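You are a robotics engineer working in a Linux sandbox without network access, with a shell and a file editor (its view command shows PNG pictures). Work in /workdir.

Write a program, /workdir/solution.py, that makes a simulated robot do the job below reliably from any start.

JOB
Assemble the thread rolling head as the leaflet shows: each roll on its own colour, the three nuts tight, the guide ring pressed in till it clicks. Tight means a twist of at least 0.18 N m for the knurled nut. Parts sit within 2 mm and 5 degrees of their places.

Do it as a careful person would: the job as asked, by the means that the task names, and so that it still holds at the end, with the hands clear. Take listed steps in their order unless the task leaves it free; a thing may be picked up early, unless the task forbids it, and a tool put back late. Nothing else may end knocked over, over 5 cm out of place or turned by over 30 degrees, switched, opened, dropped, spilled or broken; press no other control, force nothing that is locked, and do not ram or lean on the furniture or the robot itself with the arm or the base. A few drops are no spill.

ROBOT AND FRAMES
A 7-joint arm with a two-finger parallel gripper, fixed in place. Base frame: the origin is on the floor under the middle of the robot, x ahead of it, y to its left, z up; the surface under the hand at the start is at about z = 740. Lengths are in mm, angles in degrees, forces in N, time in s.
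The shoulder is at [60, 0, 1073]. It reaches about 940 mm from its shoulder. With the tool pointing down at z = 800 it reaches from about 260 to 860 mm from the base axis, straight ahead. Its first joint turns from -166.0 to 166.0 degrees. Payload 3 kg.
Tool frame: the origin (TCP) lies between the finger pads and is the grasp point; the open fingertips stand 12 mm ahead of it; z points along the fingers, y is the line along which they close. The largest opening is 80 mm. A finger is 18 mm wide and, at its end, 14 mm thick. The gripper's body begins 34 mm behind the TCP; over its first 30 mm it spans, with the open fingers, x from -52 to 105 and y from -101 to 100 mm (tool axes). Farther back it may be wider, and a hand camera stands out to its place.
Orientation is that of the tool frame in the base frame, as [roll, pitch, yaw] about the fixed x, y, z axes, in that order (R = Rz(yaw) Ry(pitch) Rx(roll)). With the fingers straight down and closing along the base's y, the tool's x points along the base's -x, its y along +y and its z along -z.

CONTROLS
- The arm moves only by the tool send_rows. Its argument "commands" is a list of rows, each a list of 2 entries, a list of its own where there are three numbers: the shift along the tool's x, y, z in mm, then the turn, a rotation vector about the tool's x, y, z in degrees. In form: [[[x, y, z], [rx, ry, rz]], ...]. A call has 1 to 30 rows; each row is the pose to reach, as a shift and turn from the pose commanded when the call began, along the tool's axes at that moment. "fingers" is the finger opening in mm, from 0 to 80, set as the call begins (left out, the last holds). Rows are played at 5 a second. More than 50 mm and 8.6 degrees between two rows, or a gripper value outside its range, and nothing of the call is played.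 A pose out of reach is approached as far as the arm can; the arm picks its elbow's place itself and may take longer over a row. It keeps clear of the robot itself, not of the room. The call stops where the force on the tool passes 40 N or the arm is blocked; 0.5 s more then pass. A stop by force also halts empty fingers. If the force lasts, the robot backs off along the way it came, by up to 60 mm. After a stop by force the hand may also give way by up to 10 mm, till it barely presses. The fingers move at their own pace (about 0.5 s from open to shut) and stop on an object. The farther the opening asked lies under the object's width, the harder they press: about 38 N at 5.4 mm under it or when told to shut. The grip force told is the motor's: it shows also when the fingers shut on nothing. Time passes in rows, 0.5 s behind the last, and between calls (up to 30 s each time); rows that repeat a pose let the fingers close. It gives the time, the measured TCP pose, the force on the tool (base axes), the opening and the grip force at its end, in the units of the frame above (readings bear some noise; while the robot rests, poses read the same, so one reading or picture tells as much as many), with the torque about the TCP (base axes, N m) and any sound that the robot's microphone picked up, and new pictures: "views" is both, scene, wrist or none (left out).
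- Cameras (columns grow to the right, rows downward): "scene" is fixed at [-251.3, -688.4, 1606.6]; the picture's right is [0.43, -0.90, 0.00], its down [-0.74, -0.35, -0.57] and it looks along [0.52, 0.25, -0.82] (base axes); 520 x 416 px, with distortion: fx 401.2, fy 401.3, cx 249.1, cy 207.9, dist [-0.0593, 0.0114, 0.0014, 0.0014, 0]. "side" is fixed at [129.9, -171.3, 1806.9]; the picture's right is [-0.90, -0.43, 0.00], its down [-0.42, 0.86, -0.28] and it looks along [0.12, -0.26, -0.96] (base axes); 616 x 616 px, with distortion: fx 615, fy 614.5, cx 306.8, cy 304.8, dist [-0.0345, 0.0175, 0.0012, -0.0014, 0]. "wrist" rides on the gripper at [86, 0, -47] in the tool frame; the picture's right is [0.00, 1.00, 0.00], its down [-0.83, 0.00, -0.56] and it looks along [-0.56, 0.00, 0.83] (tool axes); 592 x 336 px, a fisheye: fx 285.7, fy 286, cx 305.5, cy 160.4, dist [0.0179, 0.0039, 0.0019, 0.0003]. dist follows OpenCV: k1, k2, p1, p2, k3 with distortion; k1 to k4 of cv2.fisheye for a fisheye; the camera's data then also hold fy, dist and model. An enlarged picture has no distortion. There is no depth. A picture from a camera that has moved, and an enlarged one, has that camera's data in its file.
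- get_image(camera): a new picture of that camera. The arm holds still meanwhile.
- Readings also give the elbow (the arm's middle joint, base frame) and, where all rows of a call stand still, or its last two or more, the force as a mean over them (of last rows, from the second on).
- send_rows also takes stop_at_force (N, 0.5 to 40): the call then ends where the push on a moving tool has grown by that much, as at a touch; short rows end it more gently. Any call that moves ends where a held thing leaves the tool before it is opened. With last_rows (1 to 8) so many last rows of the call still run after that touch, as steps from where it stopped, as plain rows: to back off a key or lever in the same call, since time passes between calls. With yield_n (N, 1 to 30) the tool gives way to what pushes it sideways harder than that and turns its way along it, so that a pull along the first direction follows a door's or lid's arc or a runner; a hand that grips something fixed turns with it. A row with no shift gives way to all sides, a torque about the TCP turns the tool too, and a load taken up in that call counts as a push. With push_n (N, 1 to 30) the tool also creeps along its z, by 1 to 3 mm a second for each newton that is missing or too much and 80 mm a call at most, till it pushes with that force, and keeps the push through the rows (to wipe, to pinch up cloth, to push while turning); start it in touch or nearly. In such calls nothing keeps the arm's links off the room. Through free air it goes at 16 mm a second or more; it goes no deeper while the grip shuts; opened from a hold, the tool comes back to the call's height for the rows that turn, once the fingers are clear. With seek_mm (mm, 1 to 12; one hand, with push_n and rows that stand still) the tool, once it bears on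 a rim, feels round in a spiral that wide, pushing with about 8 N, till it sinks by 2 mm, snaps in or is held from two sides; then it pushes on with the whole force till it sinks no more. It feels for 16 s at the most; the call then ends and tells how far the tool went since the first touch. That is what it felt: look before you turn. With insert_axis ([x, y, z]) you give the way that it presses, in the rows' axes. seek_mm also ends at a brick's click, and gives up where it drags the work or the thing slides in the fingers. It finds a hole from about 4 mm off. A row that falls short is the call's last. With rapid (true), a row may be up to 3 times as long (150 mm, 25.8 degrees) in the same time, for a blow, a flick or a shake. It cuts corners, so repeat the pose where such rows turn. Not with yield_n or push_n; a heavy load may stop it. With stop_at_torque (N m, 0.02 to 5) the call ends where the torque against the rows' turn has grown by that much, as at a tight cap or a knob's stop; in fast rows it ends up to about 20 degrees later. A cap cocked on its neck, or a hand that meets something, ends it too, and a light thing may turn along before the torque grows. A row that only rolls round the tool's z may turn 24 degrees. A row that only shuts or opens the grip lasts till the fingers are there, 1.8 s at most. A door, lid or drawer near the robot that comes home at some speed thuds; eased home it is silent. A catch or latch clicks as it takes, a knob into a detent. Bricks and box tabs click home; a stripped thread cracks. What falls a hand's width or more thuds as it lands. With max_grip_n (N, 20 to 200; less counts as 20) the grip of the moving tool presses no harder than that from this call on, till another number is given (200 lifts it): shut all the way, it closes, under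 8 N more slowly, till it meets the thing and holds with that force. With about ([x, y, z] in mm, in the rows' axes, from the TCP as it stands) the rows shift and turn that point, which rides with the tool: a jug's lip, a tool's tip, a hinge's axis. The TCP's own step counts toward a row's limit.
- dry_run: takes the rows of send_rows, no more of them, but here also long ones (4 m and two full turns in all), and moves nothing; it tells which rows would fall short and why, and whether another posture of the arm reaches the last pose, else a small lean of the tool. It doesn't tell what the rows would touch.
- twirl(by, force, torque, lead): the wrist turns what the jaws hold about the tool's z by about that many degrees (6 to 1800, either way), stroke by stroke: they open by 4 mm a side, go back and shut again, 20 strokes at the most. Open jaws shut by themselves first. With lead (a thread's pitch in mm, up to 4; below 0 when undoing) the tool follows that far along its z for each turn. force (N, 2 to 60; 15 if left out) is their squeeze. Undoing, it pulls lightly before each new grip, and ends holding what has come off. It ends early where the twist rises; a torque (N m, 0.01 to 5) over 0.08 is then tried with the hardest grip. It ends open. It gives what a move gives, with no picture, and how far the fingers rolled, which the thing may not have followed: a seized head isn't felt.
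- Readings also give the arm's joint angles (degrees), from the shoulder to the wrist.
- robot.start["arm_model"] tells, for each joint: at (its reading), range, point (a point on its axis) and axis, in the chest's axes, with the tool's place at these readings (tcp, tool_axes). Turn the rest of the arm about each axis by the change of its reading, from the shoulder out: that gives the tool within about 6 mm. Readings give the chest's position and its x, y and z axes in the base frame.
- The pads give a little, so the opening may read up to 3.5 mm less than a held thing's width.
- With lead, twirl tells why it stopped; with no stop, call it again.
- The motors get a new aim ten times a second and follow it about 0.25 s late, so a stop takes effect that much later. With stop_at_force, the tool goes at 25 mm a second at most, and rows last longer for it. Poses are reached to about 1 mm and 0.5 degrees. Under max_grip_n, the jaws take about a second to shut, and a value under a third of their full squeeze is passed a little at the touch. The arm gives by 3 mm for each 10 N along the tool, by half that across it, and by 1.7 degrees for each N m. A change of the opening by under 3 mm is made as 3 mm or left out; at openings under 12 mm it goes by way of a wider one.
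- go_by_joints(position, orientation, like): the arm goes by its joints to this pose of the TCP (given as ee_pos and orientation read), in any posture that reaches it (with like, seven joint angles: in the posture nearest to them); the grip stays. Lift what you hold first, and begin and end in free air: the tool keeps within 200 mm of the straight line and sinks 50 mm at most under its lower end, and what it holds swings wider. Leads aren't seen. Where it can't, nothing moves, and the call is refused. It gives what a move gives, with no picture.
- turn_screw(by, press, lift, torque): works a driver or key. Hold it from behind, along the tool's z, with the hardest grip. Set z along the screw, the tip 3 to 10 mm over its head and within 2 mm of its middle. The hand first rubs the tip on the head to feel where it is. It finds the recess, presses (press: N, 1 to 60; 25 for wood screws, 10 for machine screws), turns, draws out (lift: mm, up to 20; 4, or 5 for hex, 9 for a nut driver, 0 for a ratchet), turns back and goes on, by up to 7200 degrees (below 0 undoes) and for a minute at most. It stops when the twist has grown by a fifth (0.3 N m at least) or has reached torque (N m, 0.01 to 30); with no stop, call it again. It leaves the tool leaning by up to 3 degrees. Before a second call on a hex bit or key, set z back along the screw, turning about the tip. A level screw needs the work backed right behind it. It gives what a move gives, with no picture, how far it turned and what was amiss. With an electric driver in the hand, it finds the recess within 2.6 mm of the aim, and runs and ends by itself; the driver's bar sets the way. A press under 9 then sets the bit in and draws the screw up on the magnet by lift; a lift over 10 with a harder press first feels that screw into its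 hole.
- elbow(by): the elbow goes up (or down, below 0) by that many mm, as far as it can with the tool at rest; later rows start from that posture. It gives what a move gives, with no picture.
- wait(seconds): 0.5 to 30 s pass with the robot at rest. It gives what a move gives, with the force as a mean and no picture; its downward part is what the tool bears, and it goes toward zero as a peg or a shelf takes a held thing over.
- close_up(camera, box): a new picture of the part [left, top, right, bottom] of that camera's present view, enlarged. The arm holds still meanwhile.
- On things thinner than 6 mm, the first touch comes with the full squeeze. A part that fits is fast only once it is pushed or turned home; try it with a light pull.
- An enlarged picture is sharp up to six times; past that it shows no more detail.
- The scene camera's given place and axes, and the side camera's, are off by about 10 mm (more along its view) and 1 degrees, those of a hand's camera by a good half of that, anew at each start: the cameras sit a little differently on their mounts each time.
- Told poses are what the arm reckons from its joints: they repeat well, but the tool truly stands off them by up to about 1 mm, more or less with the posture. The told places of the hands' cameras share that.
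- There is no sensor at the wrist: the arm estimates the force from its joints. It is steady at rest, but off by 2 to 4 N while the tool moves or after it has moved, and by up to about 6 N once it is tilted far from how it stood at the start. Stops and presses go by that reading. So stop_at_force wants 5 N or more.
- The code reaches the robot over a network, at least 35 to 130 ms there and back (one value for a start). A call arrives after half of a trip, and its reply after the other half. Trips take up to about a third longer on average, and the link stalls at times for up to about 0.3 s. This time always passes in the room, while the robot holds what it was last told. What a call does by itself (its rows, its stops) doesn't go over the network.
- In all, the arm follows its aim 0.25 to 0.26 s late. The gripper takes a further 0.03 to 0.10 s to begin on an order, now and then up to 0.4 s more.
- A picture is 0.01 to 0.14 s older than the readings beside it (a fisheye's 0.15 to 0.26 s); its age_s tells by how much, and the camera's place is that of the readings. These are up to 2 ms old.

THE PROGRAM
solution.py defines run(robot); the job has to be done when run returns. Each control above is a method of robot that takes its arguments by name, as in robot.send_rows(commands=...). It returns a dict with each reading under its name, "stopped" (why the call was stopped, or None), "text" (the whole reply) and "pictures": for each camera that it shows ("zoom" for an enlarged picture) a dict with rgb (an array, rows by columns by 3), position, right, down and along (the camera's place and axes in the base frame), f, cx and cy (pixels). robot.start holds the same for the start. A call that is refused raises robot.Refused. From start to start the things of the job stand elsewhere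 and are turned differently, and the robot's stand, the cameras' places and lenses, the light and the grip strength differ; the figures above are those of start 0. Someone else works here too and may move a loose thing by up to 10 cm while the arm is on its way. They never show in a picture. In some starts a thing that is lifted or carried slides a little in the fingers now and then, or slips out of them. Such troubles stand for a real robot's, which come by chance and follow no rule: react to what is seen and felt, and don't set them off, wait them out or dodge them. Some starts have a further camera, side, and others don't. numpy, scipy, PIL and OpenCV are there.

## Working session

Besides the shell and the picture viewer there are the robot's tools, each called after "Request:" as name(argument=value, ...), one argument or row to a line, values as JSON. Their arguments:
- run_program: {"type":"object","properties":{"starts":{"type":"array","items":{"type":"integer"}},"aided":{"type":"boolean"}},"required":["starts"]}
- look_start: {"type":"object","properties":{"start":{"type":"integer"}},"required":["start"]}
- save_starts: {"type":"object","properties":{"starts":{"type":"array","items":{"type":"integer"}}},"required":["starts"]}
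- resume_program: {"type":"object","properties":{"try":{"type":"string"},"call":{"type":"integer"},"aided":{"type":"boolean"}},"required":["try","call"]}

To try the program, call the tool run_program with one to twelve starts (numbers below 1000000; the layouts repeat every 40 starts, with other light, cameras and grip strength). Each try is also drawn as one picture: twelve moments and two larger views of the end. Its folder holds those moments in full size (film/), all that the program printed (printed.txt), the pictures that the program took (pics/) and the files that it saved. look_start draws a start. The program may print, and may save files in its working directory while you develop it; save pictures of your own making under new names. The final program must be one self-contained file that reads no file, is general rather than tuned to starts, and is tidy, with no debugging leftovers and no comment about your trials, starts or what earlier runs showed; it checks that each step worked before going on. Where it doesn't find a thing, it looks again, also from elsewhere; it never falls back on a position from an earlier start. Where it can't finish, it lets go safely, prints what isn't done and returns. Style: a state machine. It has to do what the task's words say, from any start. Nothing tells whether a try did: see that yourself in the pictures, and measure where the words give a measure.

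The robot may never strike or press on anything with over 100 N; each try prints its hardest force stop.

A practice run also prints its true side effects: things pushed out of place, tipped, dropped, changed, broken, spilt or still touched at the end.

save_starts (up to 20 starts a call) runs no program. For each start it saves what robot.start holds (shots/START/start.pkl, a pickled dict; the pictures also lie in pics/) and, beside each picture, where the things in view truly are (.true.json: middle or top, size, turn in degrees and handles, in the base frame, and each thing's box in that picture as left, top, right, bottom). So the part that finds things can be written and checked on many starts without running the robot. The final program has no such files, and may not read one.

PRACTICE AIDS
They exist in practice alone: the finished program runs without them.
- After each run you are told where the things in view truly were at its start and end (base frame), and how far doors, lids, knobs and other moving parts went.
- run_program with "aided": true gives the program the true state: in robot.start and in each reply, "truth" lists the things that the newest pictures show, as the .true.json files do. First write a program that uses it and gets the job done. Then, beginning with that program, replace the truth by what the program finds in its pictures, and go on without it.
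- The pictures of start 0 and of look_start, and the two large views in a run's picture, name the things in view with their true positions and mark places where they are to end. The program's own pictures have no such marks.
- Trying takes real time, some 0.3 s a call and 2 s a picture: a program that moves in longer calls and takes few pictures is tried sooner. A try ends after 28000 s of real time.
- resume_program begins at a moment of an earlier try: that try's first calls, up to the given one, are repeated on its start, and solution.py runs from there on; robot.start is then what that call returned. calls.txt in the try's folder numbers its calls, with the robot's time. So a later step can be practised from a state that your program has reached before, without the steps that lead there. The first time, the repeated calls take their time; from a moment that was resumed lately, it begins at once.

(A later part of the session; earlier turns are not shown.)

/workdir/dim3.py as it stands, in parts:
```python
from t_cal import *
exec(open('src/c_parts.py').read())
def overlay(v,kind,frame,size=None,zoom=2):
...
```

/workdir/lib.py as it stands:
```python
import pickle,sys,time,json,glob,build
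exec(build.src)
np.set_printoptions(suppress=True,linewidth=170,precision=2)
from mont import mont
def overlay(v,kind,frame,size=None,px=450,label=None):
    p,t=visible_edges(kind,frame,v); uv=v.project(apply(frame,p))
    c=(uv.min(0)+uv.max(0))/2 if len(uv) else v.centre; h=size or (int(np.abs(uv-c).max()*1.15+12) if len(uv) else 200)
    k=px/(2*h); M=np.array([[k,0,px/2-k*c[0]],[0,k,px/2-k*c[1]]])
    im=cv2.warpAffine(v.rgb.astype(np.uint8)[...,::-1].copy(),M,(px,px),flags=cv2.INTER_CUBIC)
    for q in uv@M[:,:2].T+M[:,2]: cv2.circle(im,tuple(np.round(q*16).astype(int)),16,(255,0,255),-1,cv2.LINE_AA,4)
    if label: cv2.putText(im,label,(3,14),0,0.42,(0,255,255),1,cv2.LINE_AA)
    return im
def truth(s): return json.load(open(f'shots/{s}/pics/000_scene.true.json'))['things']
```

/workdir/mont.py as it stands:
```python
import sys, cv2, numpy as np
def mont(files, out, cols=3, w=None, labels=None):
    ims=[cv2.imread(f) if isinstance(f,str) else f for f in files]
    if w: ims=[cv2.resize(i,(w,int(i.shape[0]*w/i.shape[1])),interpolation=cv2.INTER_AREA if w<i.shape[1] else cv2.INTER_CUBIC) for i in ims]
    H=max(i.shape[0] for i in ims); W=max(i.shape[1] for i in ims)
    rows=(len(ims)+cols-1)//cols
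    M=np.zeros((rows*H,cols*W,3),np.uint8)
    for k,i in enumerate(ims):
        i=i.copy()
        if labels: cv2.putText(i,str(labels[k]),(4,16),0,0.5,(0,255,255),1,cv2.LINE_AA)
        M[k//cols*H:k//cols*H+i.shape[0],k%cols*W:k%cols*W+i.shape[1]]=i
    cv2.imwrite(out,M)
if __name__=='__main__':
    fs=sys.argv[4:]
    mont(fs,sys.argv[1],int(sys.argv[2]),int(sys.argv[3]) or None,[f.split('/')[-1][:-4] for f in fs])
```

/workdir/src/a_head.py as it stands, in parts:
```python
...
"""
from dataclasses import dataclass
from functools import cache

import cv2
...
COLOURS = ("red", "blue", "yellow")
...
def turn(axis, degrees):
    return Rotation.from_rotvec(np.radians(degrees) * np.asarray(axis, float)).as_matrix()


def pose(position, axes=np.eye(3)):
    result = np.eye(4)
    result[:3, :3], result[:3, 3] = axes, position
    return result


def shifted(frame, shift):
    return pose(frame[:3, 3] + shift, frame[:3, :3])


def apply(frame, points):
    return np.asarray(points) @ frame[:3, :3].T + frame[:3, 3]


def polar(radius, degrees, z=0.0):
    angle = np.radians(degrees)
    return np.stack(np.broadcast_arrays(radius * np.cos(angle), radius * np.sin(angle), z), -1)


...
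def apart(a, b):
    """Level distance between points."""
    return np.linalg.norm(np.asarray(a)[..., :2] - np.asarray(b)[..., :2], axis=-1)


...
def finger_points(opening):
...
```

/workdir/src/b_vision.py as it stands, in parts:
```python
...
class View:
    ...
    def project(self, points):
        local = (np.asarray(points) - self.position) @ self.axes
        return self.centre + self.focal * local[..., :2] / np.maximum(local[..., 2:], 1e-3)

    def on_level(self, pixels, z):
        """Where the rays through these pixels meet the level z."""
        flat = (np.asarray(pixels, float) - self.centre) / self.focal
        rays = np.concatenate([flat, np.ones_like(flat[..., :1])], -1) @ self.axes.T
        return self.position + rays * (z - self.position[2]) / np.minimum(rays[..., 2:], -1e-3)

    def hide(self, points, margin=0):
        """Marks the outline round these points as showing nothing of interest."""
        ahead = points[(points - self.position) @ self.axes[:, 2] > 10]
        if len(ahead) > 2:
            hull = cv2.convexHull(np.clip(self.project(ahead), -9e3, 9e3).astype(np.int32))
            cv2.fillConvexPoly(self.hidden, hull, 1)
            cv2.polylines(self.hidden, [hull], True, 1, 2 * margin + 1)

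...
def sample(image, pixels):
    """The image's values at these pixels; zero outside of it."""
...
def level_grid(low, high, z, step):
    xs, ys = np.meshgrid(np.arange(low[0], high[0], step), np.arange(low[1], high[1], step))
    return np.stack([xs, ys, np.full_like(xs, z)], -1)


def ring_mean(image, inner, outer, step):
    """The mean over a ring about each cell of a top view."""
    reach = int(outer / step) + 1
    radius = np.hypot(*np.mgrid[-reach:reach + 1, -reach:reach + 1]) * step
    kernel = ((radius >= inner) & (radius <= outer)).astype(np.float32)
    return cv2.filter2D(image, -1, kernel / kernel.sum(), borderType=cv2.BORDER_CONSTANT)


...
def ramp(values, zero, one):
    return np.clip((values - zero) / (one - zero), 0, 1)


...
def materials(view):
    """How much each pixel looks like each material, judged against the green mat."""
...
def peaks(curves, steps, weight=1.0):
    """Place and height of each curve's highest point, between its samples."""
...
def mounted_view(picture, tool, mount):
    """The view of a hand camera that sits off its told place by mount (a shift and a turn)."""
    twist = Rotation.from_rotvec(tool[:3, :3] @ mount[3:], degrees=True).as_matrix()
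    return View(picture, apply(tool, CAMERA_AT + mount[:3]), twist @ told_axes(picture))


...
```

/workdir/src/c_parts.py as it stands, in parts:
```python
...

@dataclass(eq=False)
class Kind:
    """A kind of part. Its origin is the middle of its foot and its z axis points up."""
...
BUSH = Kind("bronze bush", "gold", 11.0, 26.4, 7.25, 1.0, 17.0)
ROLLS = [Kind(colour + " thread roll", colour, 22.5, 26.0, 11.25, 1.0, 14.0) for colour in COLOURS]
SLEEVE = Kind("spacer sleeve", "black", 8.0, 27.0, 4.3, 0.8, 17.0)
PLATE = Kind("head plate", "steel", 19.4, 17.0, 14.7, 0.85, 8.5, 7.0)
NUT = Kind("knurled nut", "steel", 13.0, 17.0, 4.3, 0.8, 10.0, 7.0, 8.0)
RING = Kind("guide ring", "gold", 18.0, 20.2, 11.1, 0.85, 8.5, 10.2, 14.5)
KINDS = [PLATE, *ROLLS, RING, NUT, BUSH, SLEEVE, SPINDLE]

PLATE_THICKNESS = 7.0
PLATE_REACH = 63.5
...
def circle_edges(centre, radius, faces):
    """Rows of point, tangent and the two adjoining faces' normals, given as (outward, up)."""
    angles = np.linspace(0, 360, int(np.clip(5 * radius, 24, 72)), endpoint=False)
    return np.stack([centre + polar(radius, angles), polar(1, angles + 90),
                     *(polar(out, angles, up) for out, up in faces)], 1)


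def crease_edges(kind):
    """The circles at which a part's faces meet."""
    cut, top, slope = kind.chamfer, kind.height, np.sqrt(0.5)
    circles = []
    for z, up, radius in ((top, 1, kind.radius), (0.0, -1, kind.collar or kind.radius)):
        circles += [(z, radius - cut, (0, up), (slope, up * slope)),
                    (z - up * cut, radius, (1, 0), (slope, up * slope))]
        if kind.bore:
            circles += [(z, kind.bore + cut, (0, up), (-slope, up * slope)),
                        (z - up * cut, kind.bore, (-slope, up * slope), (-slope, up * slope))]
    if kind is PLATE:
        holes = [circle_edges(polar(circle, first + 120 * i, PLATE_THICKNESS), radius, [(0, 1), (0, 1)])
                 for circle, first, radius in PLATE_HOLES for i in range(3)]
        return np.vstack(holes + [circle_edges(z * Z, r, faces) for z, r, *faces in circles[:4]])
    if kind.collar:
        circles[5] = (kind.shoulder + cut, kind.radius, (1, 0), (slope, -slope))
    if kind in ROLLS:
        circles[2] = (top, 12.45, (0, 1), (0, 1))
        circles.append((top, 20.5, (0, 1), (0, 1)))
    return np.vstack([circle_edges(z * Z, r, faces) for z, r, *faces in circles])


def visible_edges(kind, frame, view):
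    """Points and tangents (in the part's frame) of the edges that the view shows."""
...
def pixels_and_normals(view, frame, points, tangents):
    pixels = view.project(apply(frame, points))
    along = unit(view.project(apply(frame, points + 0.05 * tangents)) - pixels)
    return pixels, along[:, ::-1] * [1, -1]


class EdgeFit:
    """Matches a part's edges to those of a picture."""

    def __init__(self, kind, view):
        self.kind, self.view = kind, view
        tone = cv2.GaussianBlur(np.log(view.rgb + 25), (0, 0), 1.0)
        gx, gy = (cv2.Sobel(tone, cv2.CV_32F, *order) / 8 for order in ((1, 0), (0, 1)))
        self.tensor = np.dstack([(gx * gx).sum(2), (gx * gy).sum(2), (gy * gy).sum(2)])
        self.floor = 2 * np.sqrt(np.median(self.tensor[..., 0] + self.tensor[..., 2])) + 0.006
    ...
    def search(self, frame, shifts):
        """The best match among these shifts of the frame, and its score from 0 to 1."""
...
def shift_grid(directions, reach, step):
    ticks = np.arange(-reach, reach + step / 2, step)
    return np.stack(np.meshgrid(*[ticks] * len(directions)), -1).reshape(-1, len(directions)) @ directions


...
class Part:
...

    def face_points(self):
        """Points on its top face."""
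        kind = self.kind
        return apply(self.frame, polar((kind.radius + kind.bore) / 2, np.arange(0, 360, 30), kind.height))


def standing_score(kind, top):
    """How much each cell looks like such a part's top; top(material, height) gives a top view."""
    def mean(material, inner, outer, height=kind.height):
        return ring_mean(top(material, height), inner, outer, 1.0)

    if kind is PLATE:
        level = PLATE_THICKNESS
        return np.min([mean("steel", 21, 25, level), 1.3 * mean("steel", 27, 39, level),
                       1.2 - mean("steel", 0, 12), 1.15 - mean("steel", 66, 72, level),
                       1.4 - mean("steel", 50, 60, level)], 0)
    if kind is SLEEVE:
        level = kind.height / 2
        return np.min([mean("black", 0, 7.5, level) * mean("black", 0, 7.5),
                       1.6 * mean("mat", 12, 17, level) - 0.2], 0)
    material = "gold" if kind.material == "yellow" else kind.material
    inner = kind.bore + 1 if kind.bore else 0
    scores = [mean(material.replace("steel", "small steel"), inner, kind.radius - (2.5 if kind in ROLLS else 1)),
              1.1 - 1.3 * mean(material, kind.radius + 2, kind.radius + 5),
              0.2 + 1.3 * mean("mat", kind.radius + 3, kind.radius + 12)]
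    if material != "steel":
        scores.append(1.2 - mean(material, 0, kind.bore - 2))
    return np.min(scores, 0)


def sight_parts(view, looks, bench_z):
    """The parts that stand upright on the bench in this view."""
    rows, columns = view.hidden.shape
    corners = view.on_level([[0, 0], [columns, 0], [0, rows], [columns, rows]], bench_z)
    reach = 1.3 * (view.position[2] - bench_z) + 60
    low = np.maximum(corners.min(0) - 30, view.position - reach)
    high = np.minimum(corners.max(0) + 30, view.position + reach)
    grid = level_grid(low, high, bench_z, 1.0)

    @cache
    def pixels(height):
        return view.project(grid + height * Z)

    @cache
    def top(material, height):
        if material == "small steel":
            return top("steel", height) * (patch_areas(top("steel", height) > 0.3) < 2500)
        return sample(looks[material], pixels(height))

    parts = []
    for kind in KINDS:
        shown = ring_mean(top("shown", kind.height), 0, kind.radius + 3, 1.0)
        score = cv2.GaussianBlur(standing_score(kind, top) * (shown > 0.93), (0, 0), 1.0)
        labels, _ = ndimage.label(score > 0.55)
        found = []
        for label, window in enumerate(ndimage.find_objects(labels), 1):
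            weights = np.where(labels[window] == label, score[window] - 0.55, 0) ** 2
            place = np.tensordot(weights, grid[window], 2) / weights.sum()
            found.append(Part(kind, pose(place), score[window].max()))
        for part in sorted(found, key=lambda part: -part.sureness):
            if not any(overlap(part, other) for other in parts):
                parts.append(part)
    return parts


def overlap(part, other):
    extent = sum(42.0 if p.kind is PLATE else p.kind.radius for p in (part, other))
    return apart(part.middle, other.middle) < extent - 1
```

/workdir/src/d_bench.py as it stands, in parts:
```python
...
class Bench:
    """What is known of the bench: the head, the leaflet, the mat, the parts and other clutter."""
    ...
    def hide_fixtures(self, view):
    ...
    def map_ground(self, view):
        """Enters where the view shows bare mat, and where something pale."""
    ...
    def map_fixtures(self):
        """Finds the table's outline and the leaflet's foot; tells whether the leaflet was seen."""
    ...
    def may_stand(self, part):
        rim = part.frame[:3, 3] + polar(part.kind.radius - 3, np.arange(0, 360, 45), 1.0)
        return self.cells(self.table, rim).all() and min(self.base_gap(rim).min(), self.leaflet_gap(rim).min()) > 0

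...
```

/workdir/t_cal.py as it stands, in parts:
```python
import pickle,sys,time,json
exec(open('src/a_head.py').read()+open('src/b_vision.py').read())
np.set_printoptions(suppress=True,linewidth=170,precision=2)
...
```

View /workdir/v/b.png

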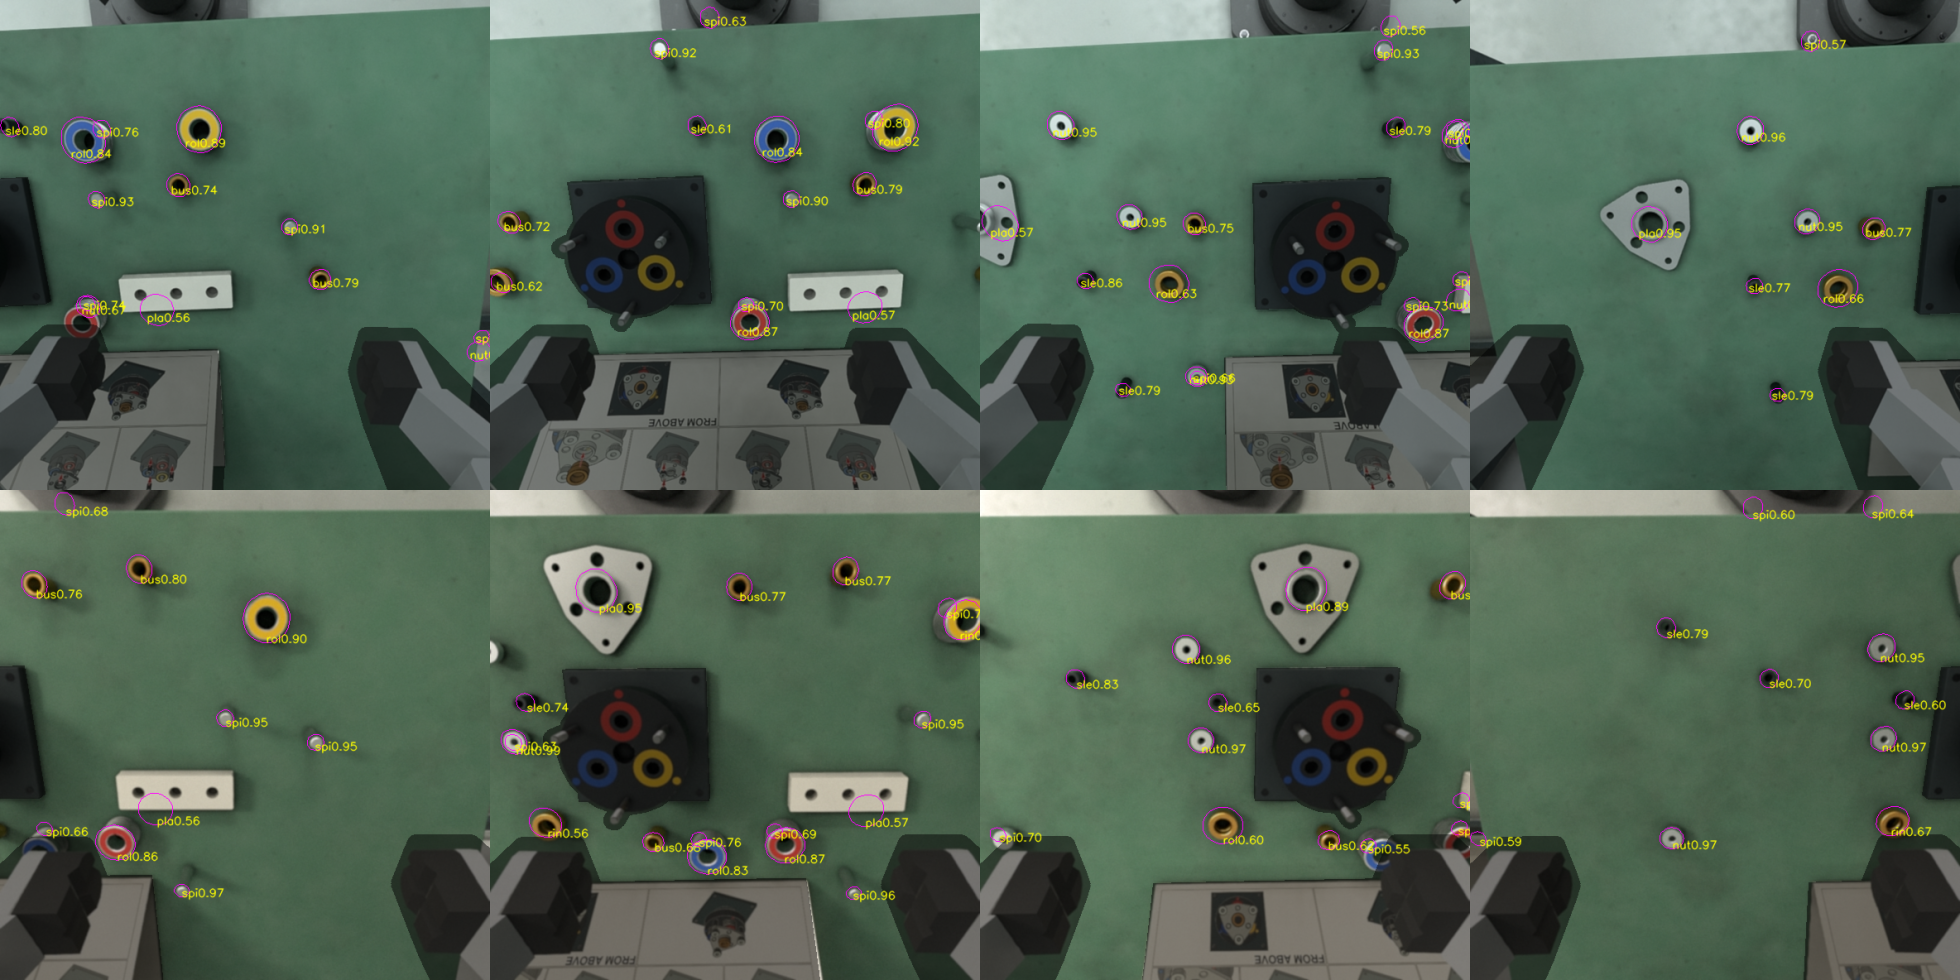

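```bash
cd /workdir && python3 - <<'E'
p='src/c_parts.py'; s=open(p).read()
s=s.replace("scores.append(1.2 - mean(material, 0, kind.bore - 2))","scores.append(1.5 - mean(material, 0, kind.bore - 2))")
s=s.replace("if not any(overlap(part, other) for other in parts):","if True:")
open('/tmp/c_test.py','w').write(s)
E
cat > t_det3.py <<'E'
from lib import *
exec(open('/tmp/c_test.py').read())
import collections
R=collections.defaultdict(list)
for s in (2,4,5,11,14,17):
    L=pickle.load(open(f'runs/006_start{s}/log.pkl','rb')); m,b=pickle.load(open(f'runs/006_start{s}/cal.pkl','rb'))
    B=Bench(b); V=[]; T=truth(s)
    for l in L[6:10]:
        tool=pose(l['p'],l['R']); v=mounted_view(l['cam'],tool,m)
        for f in finger_points(80): v.hide(apply(tool,f),6)
        B.map_ground(v); V.append(v)
    ok=B.map_fixtures()
    for v in V:
        B.hide_fixtures(v)
        for p in sight_parts(v,materials(v),B.z):
            if not B.may_stand(p) or p.kind is PLATE: continue
            F=EdgeFit(p.kind,v); sc,fr=F.search(p.frame,shift_grid(np.array([X,Y]),12 if p.kind is SLEEVE else 6,0.7))
            e=min((apart(fr[:3,3],th['centre']) for th in T if th['name']==p.kind.name),default=-1)
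            if p.kind is RING: e=0 if min(apart(fr[:3,3],th['centre']) for th in T)>20 else 99
            R[p.kind.name.split()[-1],bool(e<12)].append((round(float(p.sureness),2),round(float(sc),2),round(float(e),1)))
for k in sorted(R):
    a=np.array(R[k]); print(k,len(a),'mat',np.percentile(a[:,0],[0,10,50,90,100]),'edge',np.percentile(a[:,1],[0,10,50,90,100]),'err',np.percentile(a[:,2],[50,90,100]) if k[1] else '')
pickle.dump(dict(R),open('/tmp/R.pkl','wb'))
E
python3 t_det3.py
```

```text
bash:  1881 Killed                     python3 t_det3.py
```

```bash
cd /workdir && python3 - <<'E'
p='src/c_parts.py'; s=open(p).read()
a=s.index('def standing_score'); b=s.index('def overlap')
s=s[:a]+'''def standing_score(kind, view, looks, grid):
    """How much the view looks as if such a part stood on each cell of the grid."""
    def mean(material, inner, outer, height=kind.height):
        return ring_mean(sample(looks[material], view.project(grid + height * Z)), inner, outer, 1.0)

    if kind is PLATE:
        level = PLATE_THICKNESS
        scores = [mean("steel", 21, 25, level), 1.3 * mean("steel", 27, 39, level), 1.3 - mean("steel", 0, 12),
                  1.15 - mean("steel", 66, 72, level), 1.4 - mean("steel", 50, 60, level)]
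    elif kind is SLEEVE:
        scores = [mean("black", 0, 7.5, kind.height / 2) * mean("black", 0, 7.5),
                  1.6 * mean("mat", 12, 17, kind.height / 2) - 0.2]
    else:
        scores = [mean(kind.material, kind.bore + 1 if kind.bore else 0, kind.radius - (2.5 if kind in ROLLS else 1)),
                  1.15 - 1.3 * mean(kind.material, kind.radius + 2, kind.radius + 5),
                  0.3 + 1.3 * mean("mat", kind.radius + 3, kind.radius + 12)]
        if kind.material != "steel":
            scores.append(1.5 - mean(kind.material, 0, kind.bore - 2))
    return np.min(scores, 0) * (mean("shown", 0, kind.radius + 3) > 0.93)


def candidates(kind, view, looks, bench_z):
    """Places where a patch of the right material and size suggests such a part."""
    labels, _ = ndimage.label(looks[kind.material] > 0.5)
    for rows, columns in ndimage.find_objects(labels):
        corners = [(column, row) for column in (columns.start, columns.stop) for row in (rows.start, rows.stop)]
        corners = view.on_level(corners, bench_z + kind.height)
        low, high = corners.min(0), corners.max(0)
        steep = apart(corners.mean(0), view.position) < 1.5 * (view.position[2] - bench_z) + 40
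        if steep and kind.extent < apart(low, high) < 4 * kind.extent + 130:
            grid = level_grid(low - 16, high + 16, bench_z, 1.0)
            score = cv2.GaussianBlur(standing_score(kind, view, looks, grid), (0, 0), 1.0)
            if score.max() > 0.5:
                yield Part(kind, pose(grid[np.unravel_index(score.argmax(), score.shape)]), score.max())


'''+s[b:]
s=s.replace('''ROLLS = [Kind(colour + " thread roll", colour, 22.5, 26.0, 11.25, 1.0, 14.0) for colour in COLOURS]''','''ROLLS = [Kind(colour + " thread roll", colour.replace("yellow", "gold"), 22.5, 26.0, 11.25, 1.0, 14.0)
         for colour in COLOURS]''')
open(p,'w').write(s)
p='src/a_head.py'; s=open(p).read()
s=s.replace('from functools import cache\n','')
open(p,'w').write(s)
E
cat > t_det3.py <<'E'
from lib import *
import collections
R=collections.defaultdict(list); t=time.time()
for s in (2,4,5,11,14,17):
    L=pickle.load(open(f'runs/006_start{s}/log.pkl','rb')); m,b=pickle.load(open(f'runs/006_start{s}/cal.pkl','rb'))
    B=Bench(b); V=[]; T=truth(s)
    for l in L[6:10]:
        tool=pose(l['p'],l['R']); v=mounted_view(l['cam'],tool,m)
        for f in finger_points(80): v.hide(apply(tool,f),6)
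        B.map_ground(v); V.append(v)
    ok=B.map_fixtures()
    for v in V:
      B.hide_fixtures(v); looks=materials(v)
      for kind in KINDS:
        F=EdgeFit(kind,v)
        for p in candidates(kind,v,looks,B.z):
            if not B.may_stand(p): continue
            sc,fr=F.search(p.frame,shift_grid(np.array([X,Y]),12 if p.kind is SLEEVE else 6,0.7))
            e=min((apart(fr[:3,3],th['centre']) for th in T if th['name']==p.kind.name),default=-1)
            if p.kind is RING: e=0 if min(apart(fr[:3,3],th['centre']) for th in T)>20 else 99
            R[p.kind.name.split()[-1],bool(e<12)].append((round(float(p.sureness),2),round(float(sc),2),round(float(e),1)))
print(time.time()-t)
for k in sorted(R):
    a=np.array(R[k]); print(k,len(a),'mat',np.percentile(a[:,0],[0,10,50,90,100]),'edge',np.percentile(a[:,1],[0,10,50,90,100]),'prod',np.percentile(a[:,1]*a[:,0],[0,10,90,100]),np.percentile(a[:,2],[50,90,100]) if k[1] else '')
pickle.dump(dict(R),open('/tmp/R.pkl','wb'))
E
python3 t_det3.py
```

```text
18.71858859062195
('bush', False) 30 mat [0.51 0.52 0.56 0.61 0.65] edge [0.53 0.61 0.69 0.78 0.82] prod [0.31 0.33 0.43 0.45] 
('bush', True) 39 mat [0.63 0.67 0.74 0.78 0.8 ] edge [0.7  0.76 0.81 0.84 0.86] prod [0.48 0.51 0.65 0.66] [1.2  1.92 2.9 ]
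('nut', False) 29 mat [0.5  0.54 0.61 0.68 0.73] edge [0.19 0.22 0.34 0.45 0.53] prod [0.11 0.15 0.27 0.31] 
('nut', True) 36 mat [0.9  0.94 0.95 0.97 0.99] edge [0.81 0.83 0.86 0.9  0.92] prod [0.75 0.79 0.85 0.88] [0.75 1.45 1.8 ]
('plate', False) 13 mat [0.57 0.57 0.59 0.6  0.6 ] edge [0.13 0.14 0.19 0.22 0.25] prod [0.08 0.08 0.13 0.14] 
('plate', True) 12 mat [0.72 0.9  0.97 0.98 0.98] edge [0.34 0.48 0.54 0.57 0.79] prod [0.24 0.46 0.55 0.75] [8.7  9.66 9.8 ]
('ring', False) 13 mat [0.59 0.73 0.82 0.83 0.84] edge [0.68 0.69 0.75 0.76 0.77] prod [0.41 0.53 0.63 0.64] 
('ring', True) 12 mat [0.56 0.67 0.92 0.94 0.94] edge [0.79 0.8  0.84 0.86 0.88] prod [0.44 0.54 0.81 0.81] [0. 0. 0.]
('roll', False) 9 mat [0.58 0.58 0.6  0.64 0.66] edge [0.56 0.59 0.61 0.65 0.65] prod [0.35 0.35 0.41 0.43] 
('roll', True) 35 mat [0.59 0.78 0.86 0.9  0.92] edge [0.76 0.78 0.84 0.88 0.89] prod [0.46 0.61 0.78 0.79] [0.9 1.7 2.1]
('sleeve', False) 3 mat [0.55 0.56 0.62 0.64 0.64] edge [0.31 0.32 0.37 0.37 0.37] prod [0.2  0.2  0.22 0.23] 
('sleeve', True) 39 mat [0.52 0.6  0.76 0.86 0.89] edge [0.57 0.67 0.74 0.8  0.82] prod [0.37 0.4  0.65 0.72] [1.  1.8 2.5]
('spindle', False) 129 mat [0.51 0.61 0.7  0.8  0.84] edge [0.07 0.16 0.3  0.5  0.69] prod [0.04 0.11 0.34 0.48] 
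('spindle', True) 36 mat [0.72 0.91 0.93 0.95 0.97] edge [0.46 0.52 0.61 0.69 0.76] prod [0.34 0.48 0.64 0.68] [1.2  2.15 2.8 ]
```

```bash
cd /workdir && python3 - <<'E'
p='src/c_parts.py'; s=open(p).read()
a=s.index('class EdgeFit:'); b=s.index('@dataclass(eq=False)\nclass Part:')
s=s[:a]+'''class Edges:
    """A picture's edges, to which those of a part are matched."""

    def __init__(self, view):
        self.view = view
        tone = cv2.GaussianBlur(np.log(view.rgb + 25), (0, 0), 1.0)
        gx, gy = (cv2.Sobel(tone, cv2.CV_32F, *order) / 8 for order in ((1, 0), (0, 1)))
        self.tensor = np.dstack([(gx * gx).sum(2), (gx * gy).sum(2), (gy * gy).sum(2)])
        self.floor = 2 * np.sqrt(np.median(self.tensor[..., 0] + self.tensor[..., 2])) + 0.006

    def contrast(self, pixels, normals):
        """The picture's slope along the normals, less its slope across them."""
        xx, xy, yy = np.moveaxis(sample(self.tensor, pixels), -1, 0)
        nx, ny = normals[..., 0], normals[..., 1]
        along = np.maximum(xx * nx * nx + 2 * xy * nx * ny + yy * ny * ny, 0)
        return np.maximum(np.sqrt(along) - np.sqrt(np.maximum(xx + yy - along, 0)), 0)

    def search(self, kind, frames, slides=(), reach=0.0):
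        """The best match, scored from 0 to 1, among the frames, each slid by up to reach."""
        best = 0.0, frames[0]
        step = 1.5 / self.view.pixels_per_mm(frames[0][:3, 3])
        ticks = step * np.arange(-(reach // step), reach // step + 1)
        shifts = np.zeros((1, 3))
        for slide in slides:
            shifts = (shifts[:, None] + ticks[:, None] * slide).reshape(-1, 3)
        for frame in frames:
            points, tangents = visible_edges(kind, frame, self.view)
            if len(points) >= 20:
                _, normals = pixels_and_normals(self.view, frame, points, tangents)
                contrast = self.contrast(self.view.project(apply(frame, points) + shifts[:, None]), normals)
                scores = (contrast / (contrast + 2 * self.floor)).mean(1)
                if scores.max() > best[0]:
                    best = scores.max(), shifted(frame, shifts[scores.argmax()])
        return best

    def refine(self, kind, frame, slides, hinges=()):
        """Slides and turns the frame onto the nearest edges; gives the match and the frame."""
        def moved(x):
            spin = Rotation.from_rotvec(x[len(slides):] @ np.reshape(hinges, (-1, 3)), degrees=True).as_matrix()
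            return shifted(swung(frame, spin, apply(frame, kind.height * Z)), x[:len(slides)] @ np.array(slides))

        for span in (1.0, 0.6, 0.4):
            points, tangents = visible_edges(kind, frame, self.view)
            if len(points) < 20:
                break
            pixels, normals = pixels_and_normals(self.view, frame, points, tangents)
            steps = np.linspace(-1, 1, 21) * max(span * self.view.pixels_per_mm(frame[:3, 3]), 2.5)
            curves = self.contrast(pixels[:, None] + steps[:, None] * normals[:, None], normals[:, None])
            offsets, heights = peaks(curves, steps, np.exp(-2 * (steps / steps[-1]) ** 2))
            weights = ramp(heights, 0.5 * self.floor, 4 * self.floor)

            def misses(x):
                now = self.view.project(apply(moved(x), points))
                return np.r_[weights * (((now - pixels) * normals).sum(1) - offsets), 0.05 * x]

            frame = moved(least_squares(misses, np.zeros(len(slides) + len(hinges)), loss="cauchy", f_scale=0.6).x)
        return self.search(kind, [frame])

    def fit_standing(self, kind, frame):
        """The match and the frame of a part that stands on the bench about here."""
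        if kind is PLATE:
            _, frame = self.search(RING_BOSS, [frame], (X, Y), 6)
            _, frame = self.search(kind, [frame @ pose(np.zeros(3), turn(Z, yaw)) for yaw in range(0, 120, 1)])
            return self.refine(kind, frame, (X, Y), (Z,))
        _, frame = self.search(kind, [frame], (X, Y), 12 if kind is SLEEVE else 6)
        return self.refine(kind, frame, (X, Y))


'''.replace('RING_BOSS','BOSS')+s[b:]
s=s.replace('''KINDS = [''','''BOSS = Kind("head plate's boss", "steel", 19.4, 17.0, 14.7, 0.85, 8.5, 7.0)
KINDS = [''')
s=s.replace('''NUT = Kind("knurled nut", "steel", 13.0, 17.0, 4.3, 0.8, 10.0, 7.0, 8.0)''','''NUT = Kind("knurled nut", "steel", 13.0, 17.0, 4.3, 0.8, 8.0, 7.0, 8.0)''')
s=s.replace('''    if kind is PLATE:
        holes =''','''    if kind is BOSS:
        return np.vstack([circle_edges(z * Z, r, faces) for z, r, *faces in circles[:4]])
    if kind is PLATE:
        holes =''').replace('''np.vstack(holes + [circle_edges(z * Z, r, faces) for z, r, *faces in circles[:4]])''','''np.vstack(holes + [crease_edges(BOSS)])''')
s=s.replace('def crease_edges','@cache\ndef crease_edges')
s=s.replace('''    def face_points(self):''','''    def outline(self):
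        """Points round its top and its foot."""
        kind, rim = self.kind, np.arange(0, 360, 20)
        foot = polar(np.where(rim % 120 == 60, PLATE_REACH, 44.0) if kind is PLATE else kind.radius, rim)
        return apply(self.frame, np.vstack([foot, polar(kind.radius, rim, kind.height)]))

    def face_points(self):''')
s=s.replace('''def overlap(part, other):''','''def sight_parts(view, looks, bench_z):
    """The parts that stand upright on the bench in this view, the surest first."""
    edges, found, parts = Edges(view), [], []
    for kind in KINDS:
        for part in candidates(kind, view, looks, bench_z):
            if part.sureness > (0.7 if kind.material == "steel" else 0.5):
                match, frame = edges.fit_standing(kind, part.frame)
                found.append(Part(kind, frame, match * part.sureness))
    for part in sorted(found, key=lambda part: -part.sureness):
        top = view.project(apply(part.frame, part.kind.height * Z))
        if part.sureness > 0.36 and not any(encloses(view.project(other.outline()), top) for other in parts):
            parts.append(part)
    return parts


def encloses(pixels, pixel):
    return cv2.pointPolygonTest(cv2.convexHull(pixels.astype(np.float32)), pixel.tolist(), False) >= 0


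def overlap(part, other):''')
open(p,'w').write(s)
p='src/a_head.py'; s=open(p).read()
s=s.replace('from dataclasses import dataclass\n','from dataclasses import dataclass\nfrom functools import cache\n')
s=s.replace('''def apply(frame''','''def swung(frame, spin, pivot):
    return pose(pivot + spin @ (frame[:3, 3] - pivot), spin @ frame[:3, :3])


def apply(frame''')
open(p,'w').write(s)
p='src/b_vision.py'; s=open(p).read()
s=s.replace('''    def on_level(''','''    def pixels_per_mm(self, point):
        return self.focal / np.linalg.norm(point - self.position)

    def on_level(''')
open(p,'w').write(s)
E
python3 t_det.py
```

```text
2 0.3 3.0 17 True 210 [('ze bush', 0.65, 0), (' sleeve', 0.64, 1), ('ze bush', 0.62, 1), ('spindle', 0.6, 0), ('spindle', 0.55, 1), ('ze bush', 0.63, 1), ('spindle', 0.62, 1), ('spindle', 0.58, 2), ('ze bush', 0.55, 1), (' sleeve', 0.44, 1), ('ze bush', 0.41, 80), (' sleeve', 0.62, 1), ('ze bush', 0.62, 1), (' sleeve', 0.6, 2)]
   missing []
4 0.3 3.0 17 True 210 [('spindle', 0.64, 1), ('spindle', 0.62, 0), ('ze bush', 0.6, 1), ('ze bush', 0.56, 0), ('ze bush', 0.53, 0), ('spindle', 0.56, 1), ('ze bush', 0.54, 1), ('ze bush', 0.53, 0), ('ze bush', 0.5, 1), (' sleeve', 0.49, 0), ('spindle', 0.62, 1), ('ze bush', 0.55, 1), (' sleeve', 0.54, 1), (' sleeve', 0.39, 1)]
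   missing []
5 0.2 2.9 17 True 210 [('ze bush', 0.59, 1), ('spindle', 0.56, 1), ('spindle', 0.54, 0), ('ad roll', 0.48, 0), ('spindle', 0.48, 1), ('ze bush', 0.56, 1), (' sleeve', 0.55, 1), ('spindle', 0.52, 0), ('spindle', 0.51, 0), (' sleeve', 0.62, 1), ('ze bush', 0.54, 1), (' sleeve', 0.5, 0), ('spindle', 0.47, 0), ('ze bush', 0.59, 1)]
   missing []
11 0.2 3.0 17 True 210 [('ze bush', 0.63, 1), ('ze bush', 0.63, 1), ('ze bush', 0.61, 1), ('spindle', 0.55, 1), ('spindle', 0.55, 1), ('spindle', 0.51, 2), ('ze bush', 0.64, 2), (' sleeve', 0.63, 2), ('spindle', 0.6, 2), ('ze bush', 0.59, 2), ('ad roll', 0.54, 2), ('ze bush', 0.61, 2), (' sleeve', 0.56, 1), (' sleeve', 0.54, 2)]
   missing []
14 0.2 2.7 17 True 212 [('spindle', 0.63, 1), ('ze bush', 0.6, 1), ('ze bush', 0.59, 0), ('spindle', 0.59, 1), ('spindle', 0.45, 1), ('ad roll', 0.63, 1), ('ze bush', 0.58, 1), ('ze bush', 0.57, 1), (' sleeve', 0.54, 1), ('ze bush', 0.47, 1), ('de ring', 0.44, 0), ('de ring', 0.43, 0), ('spindle', 0.43, 4), ('spindle', 0.4, 4)]
   missing []
17 0.3 3.1 17 True 212 [('ze bush', 0.65, 1), ('spindle', 0.57, 2), ('spindle', 0.56, 1), ('ze bush', 0.65, 1), ('ad roll', 0.62, 1), ('ze bush', 0.62, 0), ('ze bush', 0.61, 1), ('spindle', 0.59, 1), ('spindle', 0.55, 2), ('spindle', 0.51, 2), ('ad roll', 0.51, 0), (' sleeve', 0.49, 1), (' sleeve', 0.61, 1), ('ze bush', 0.6, 1)]
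   missing []
```

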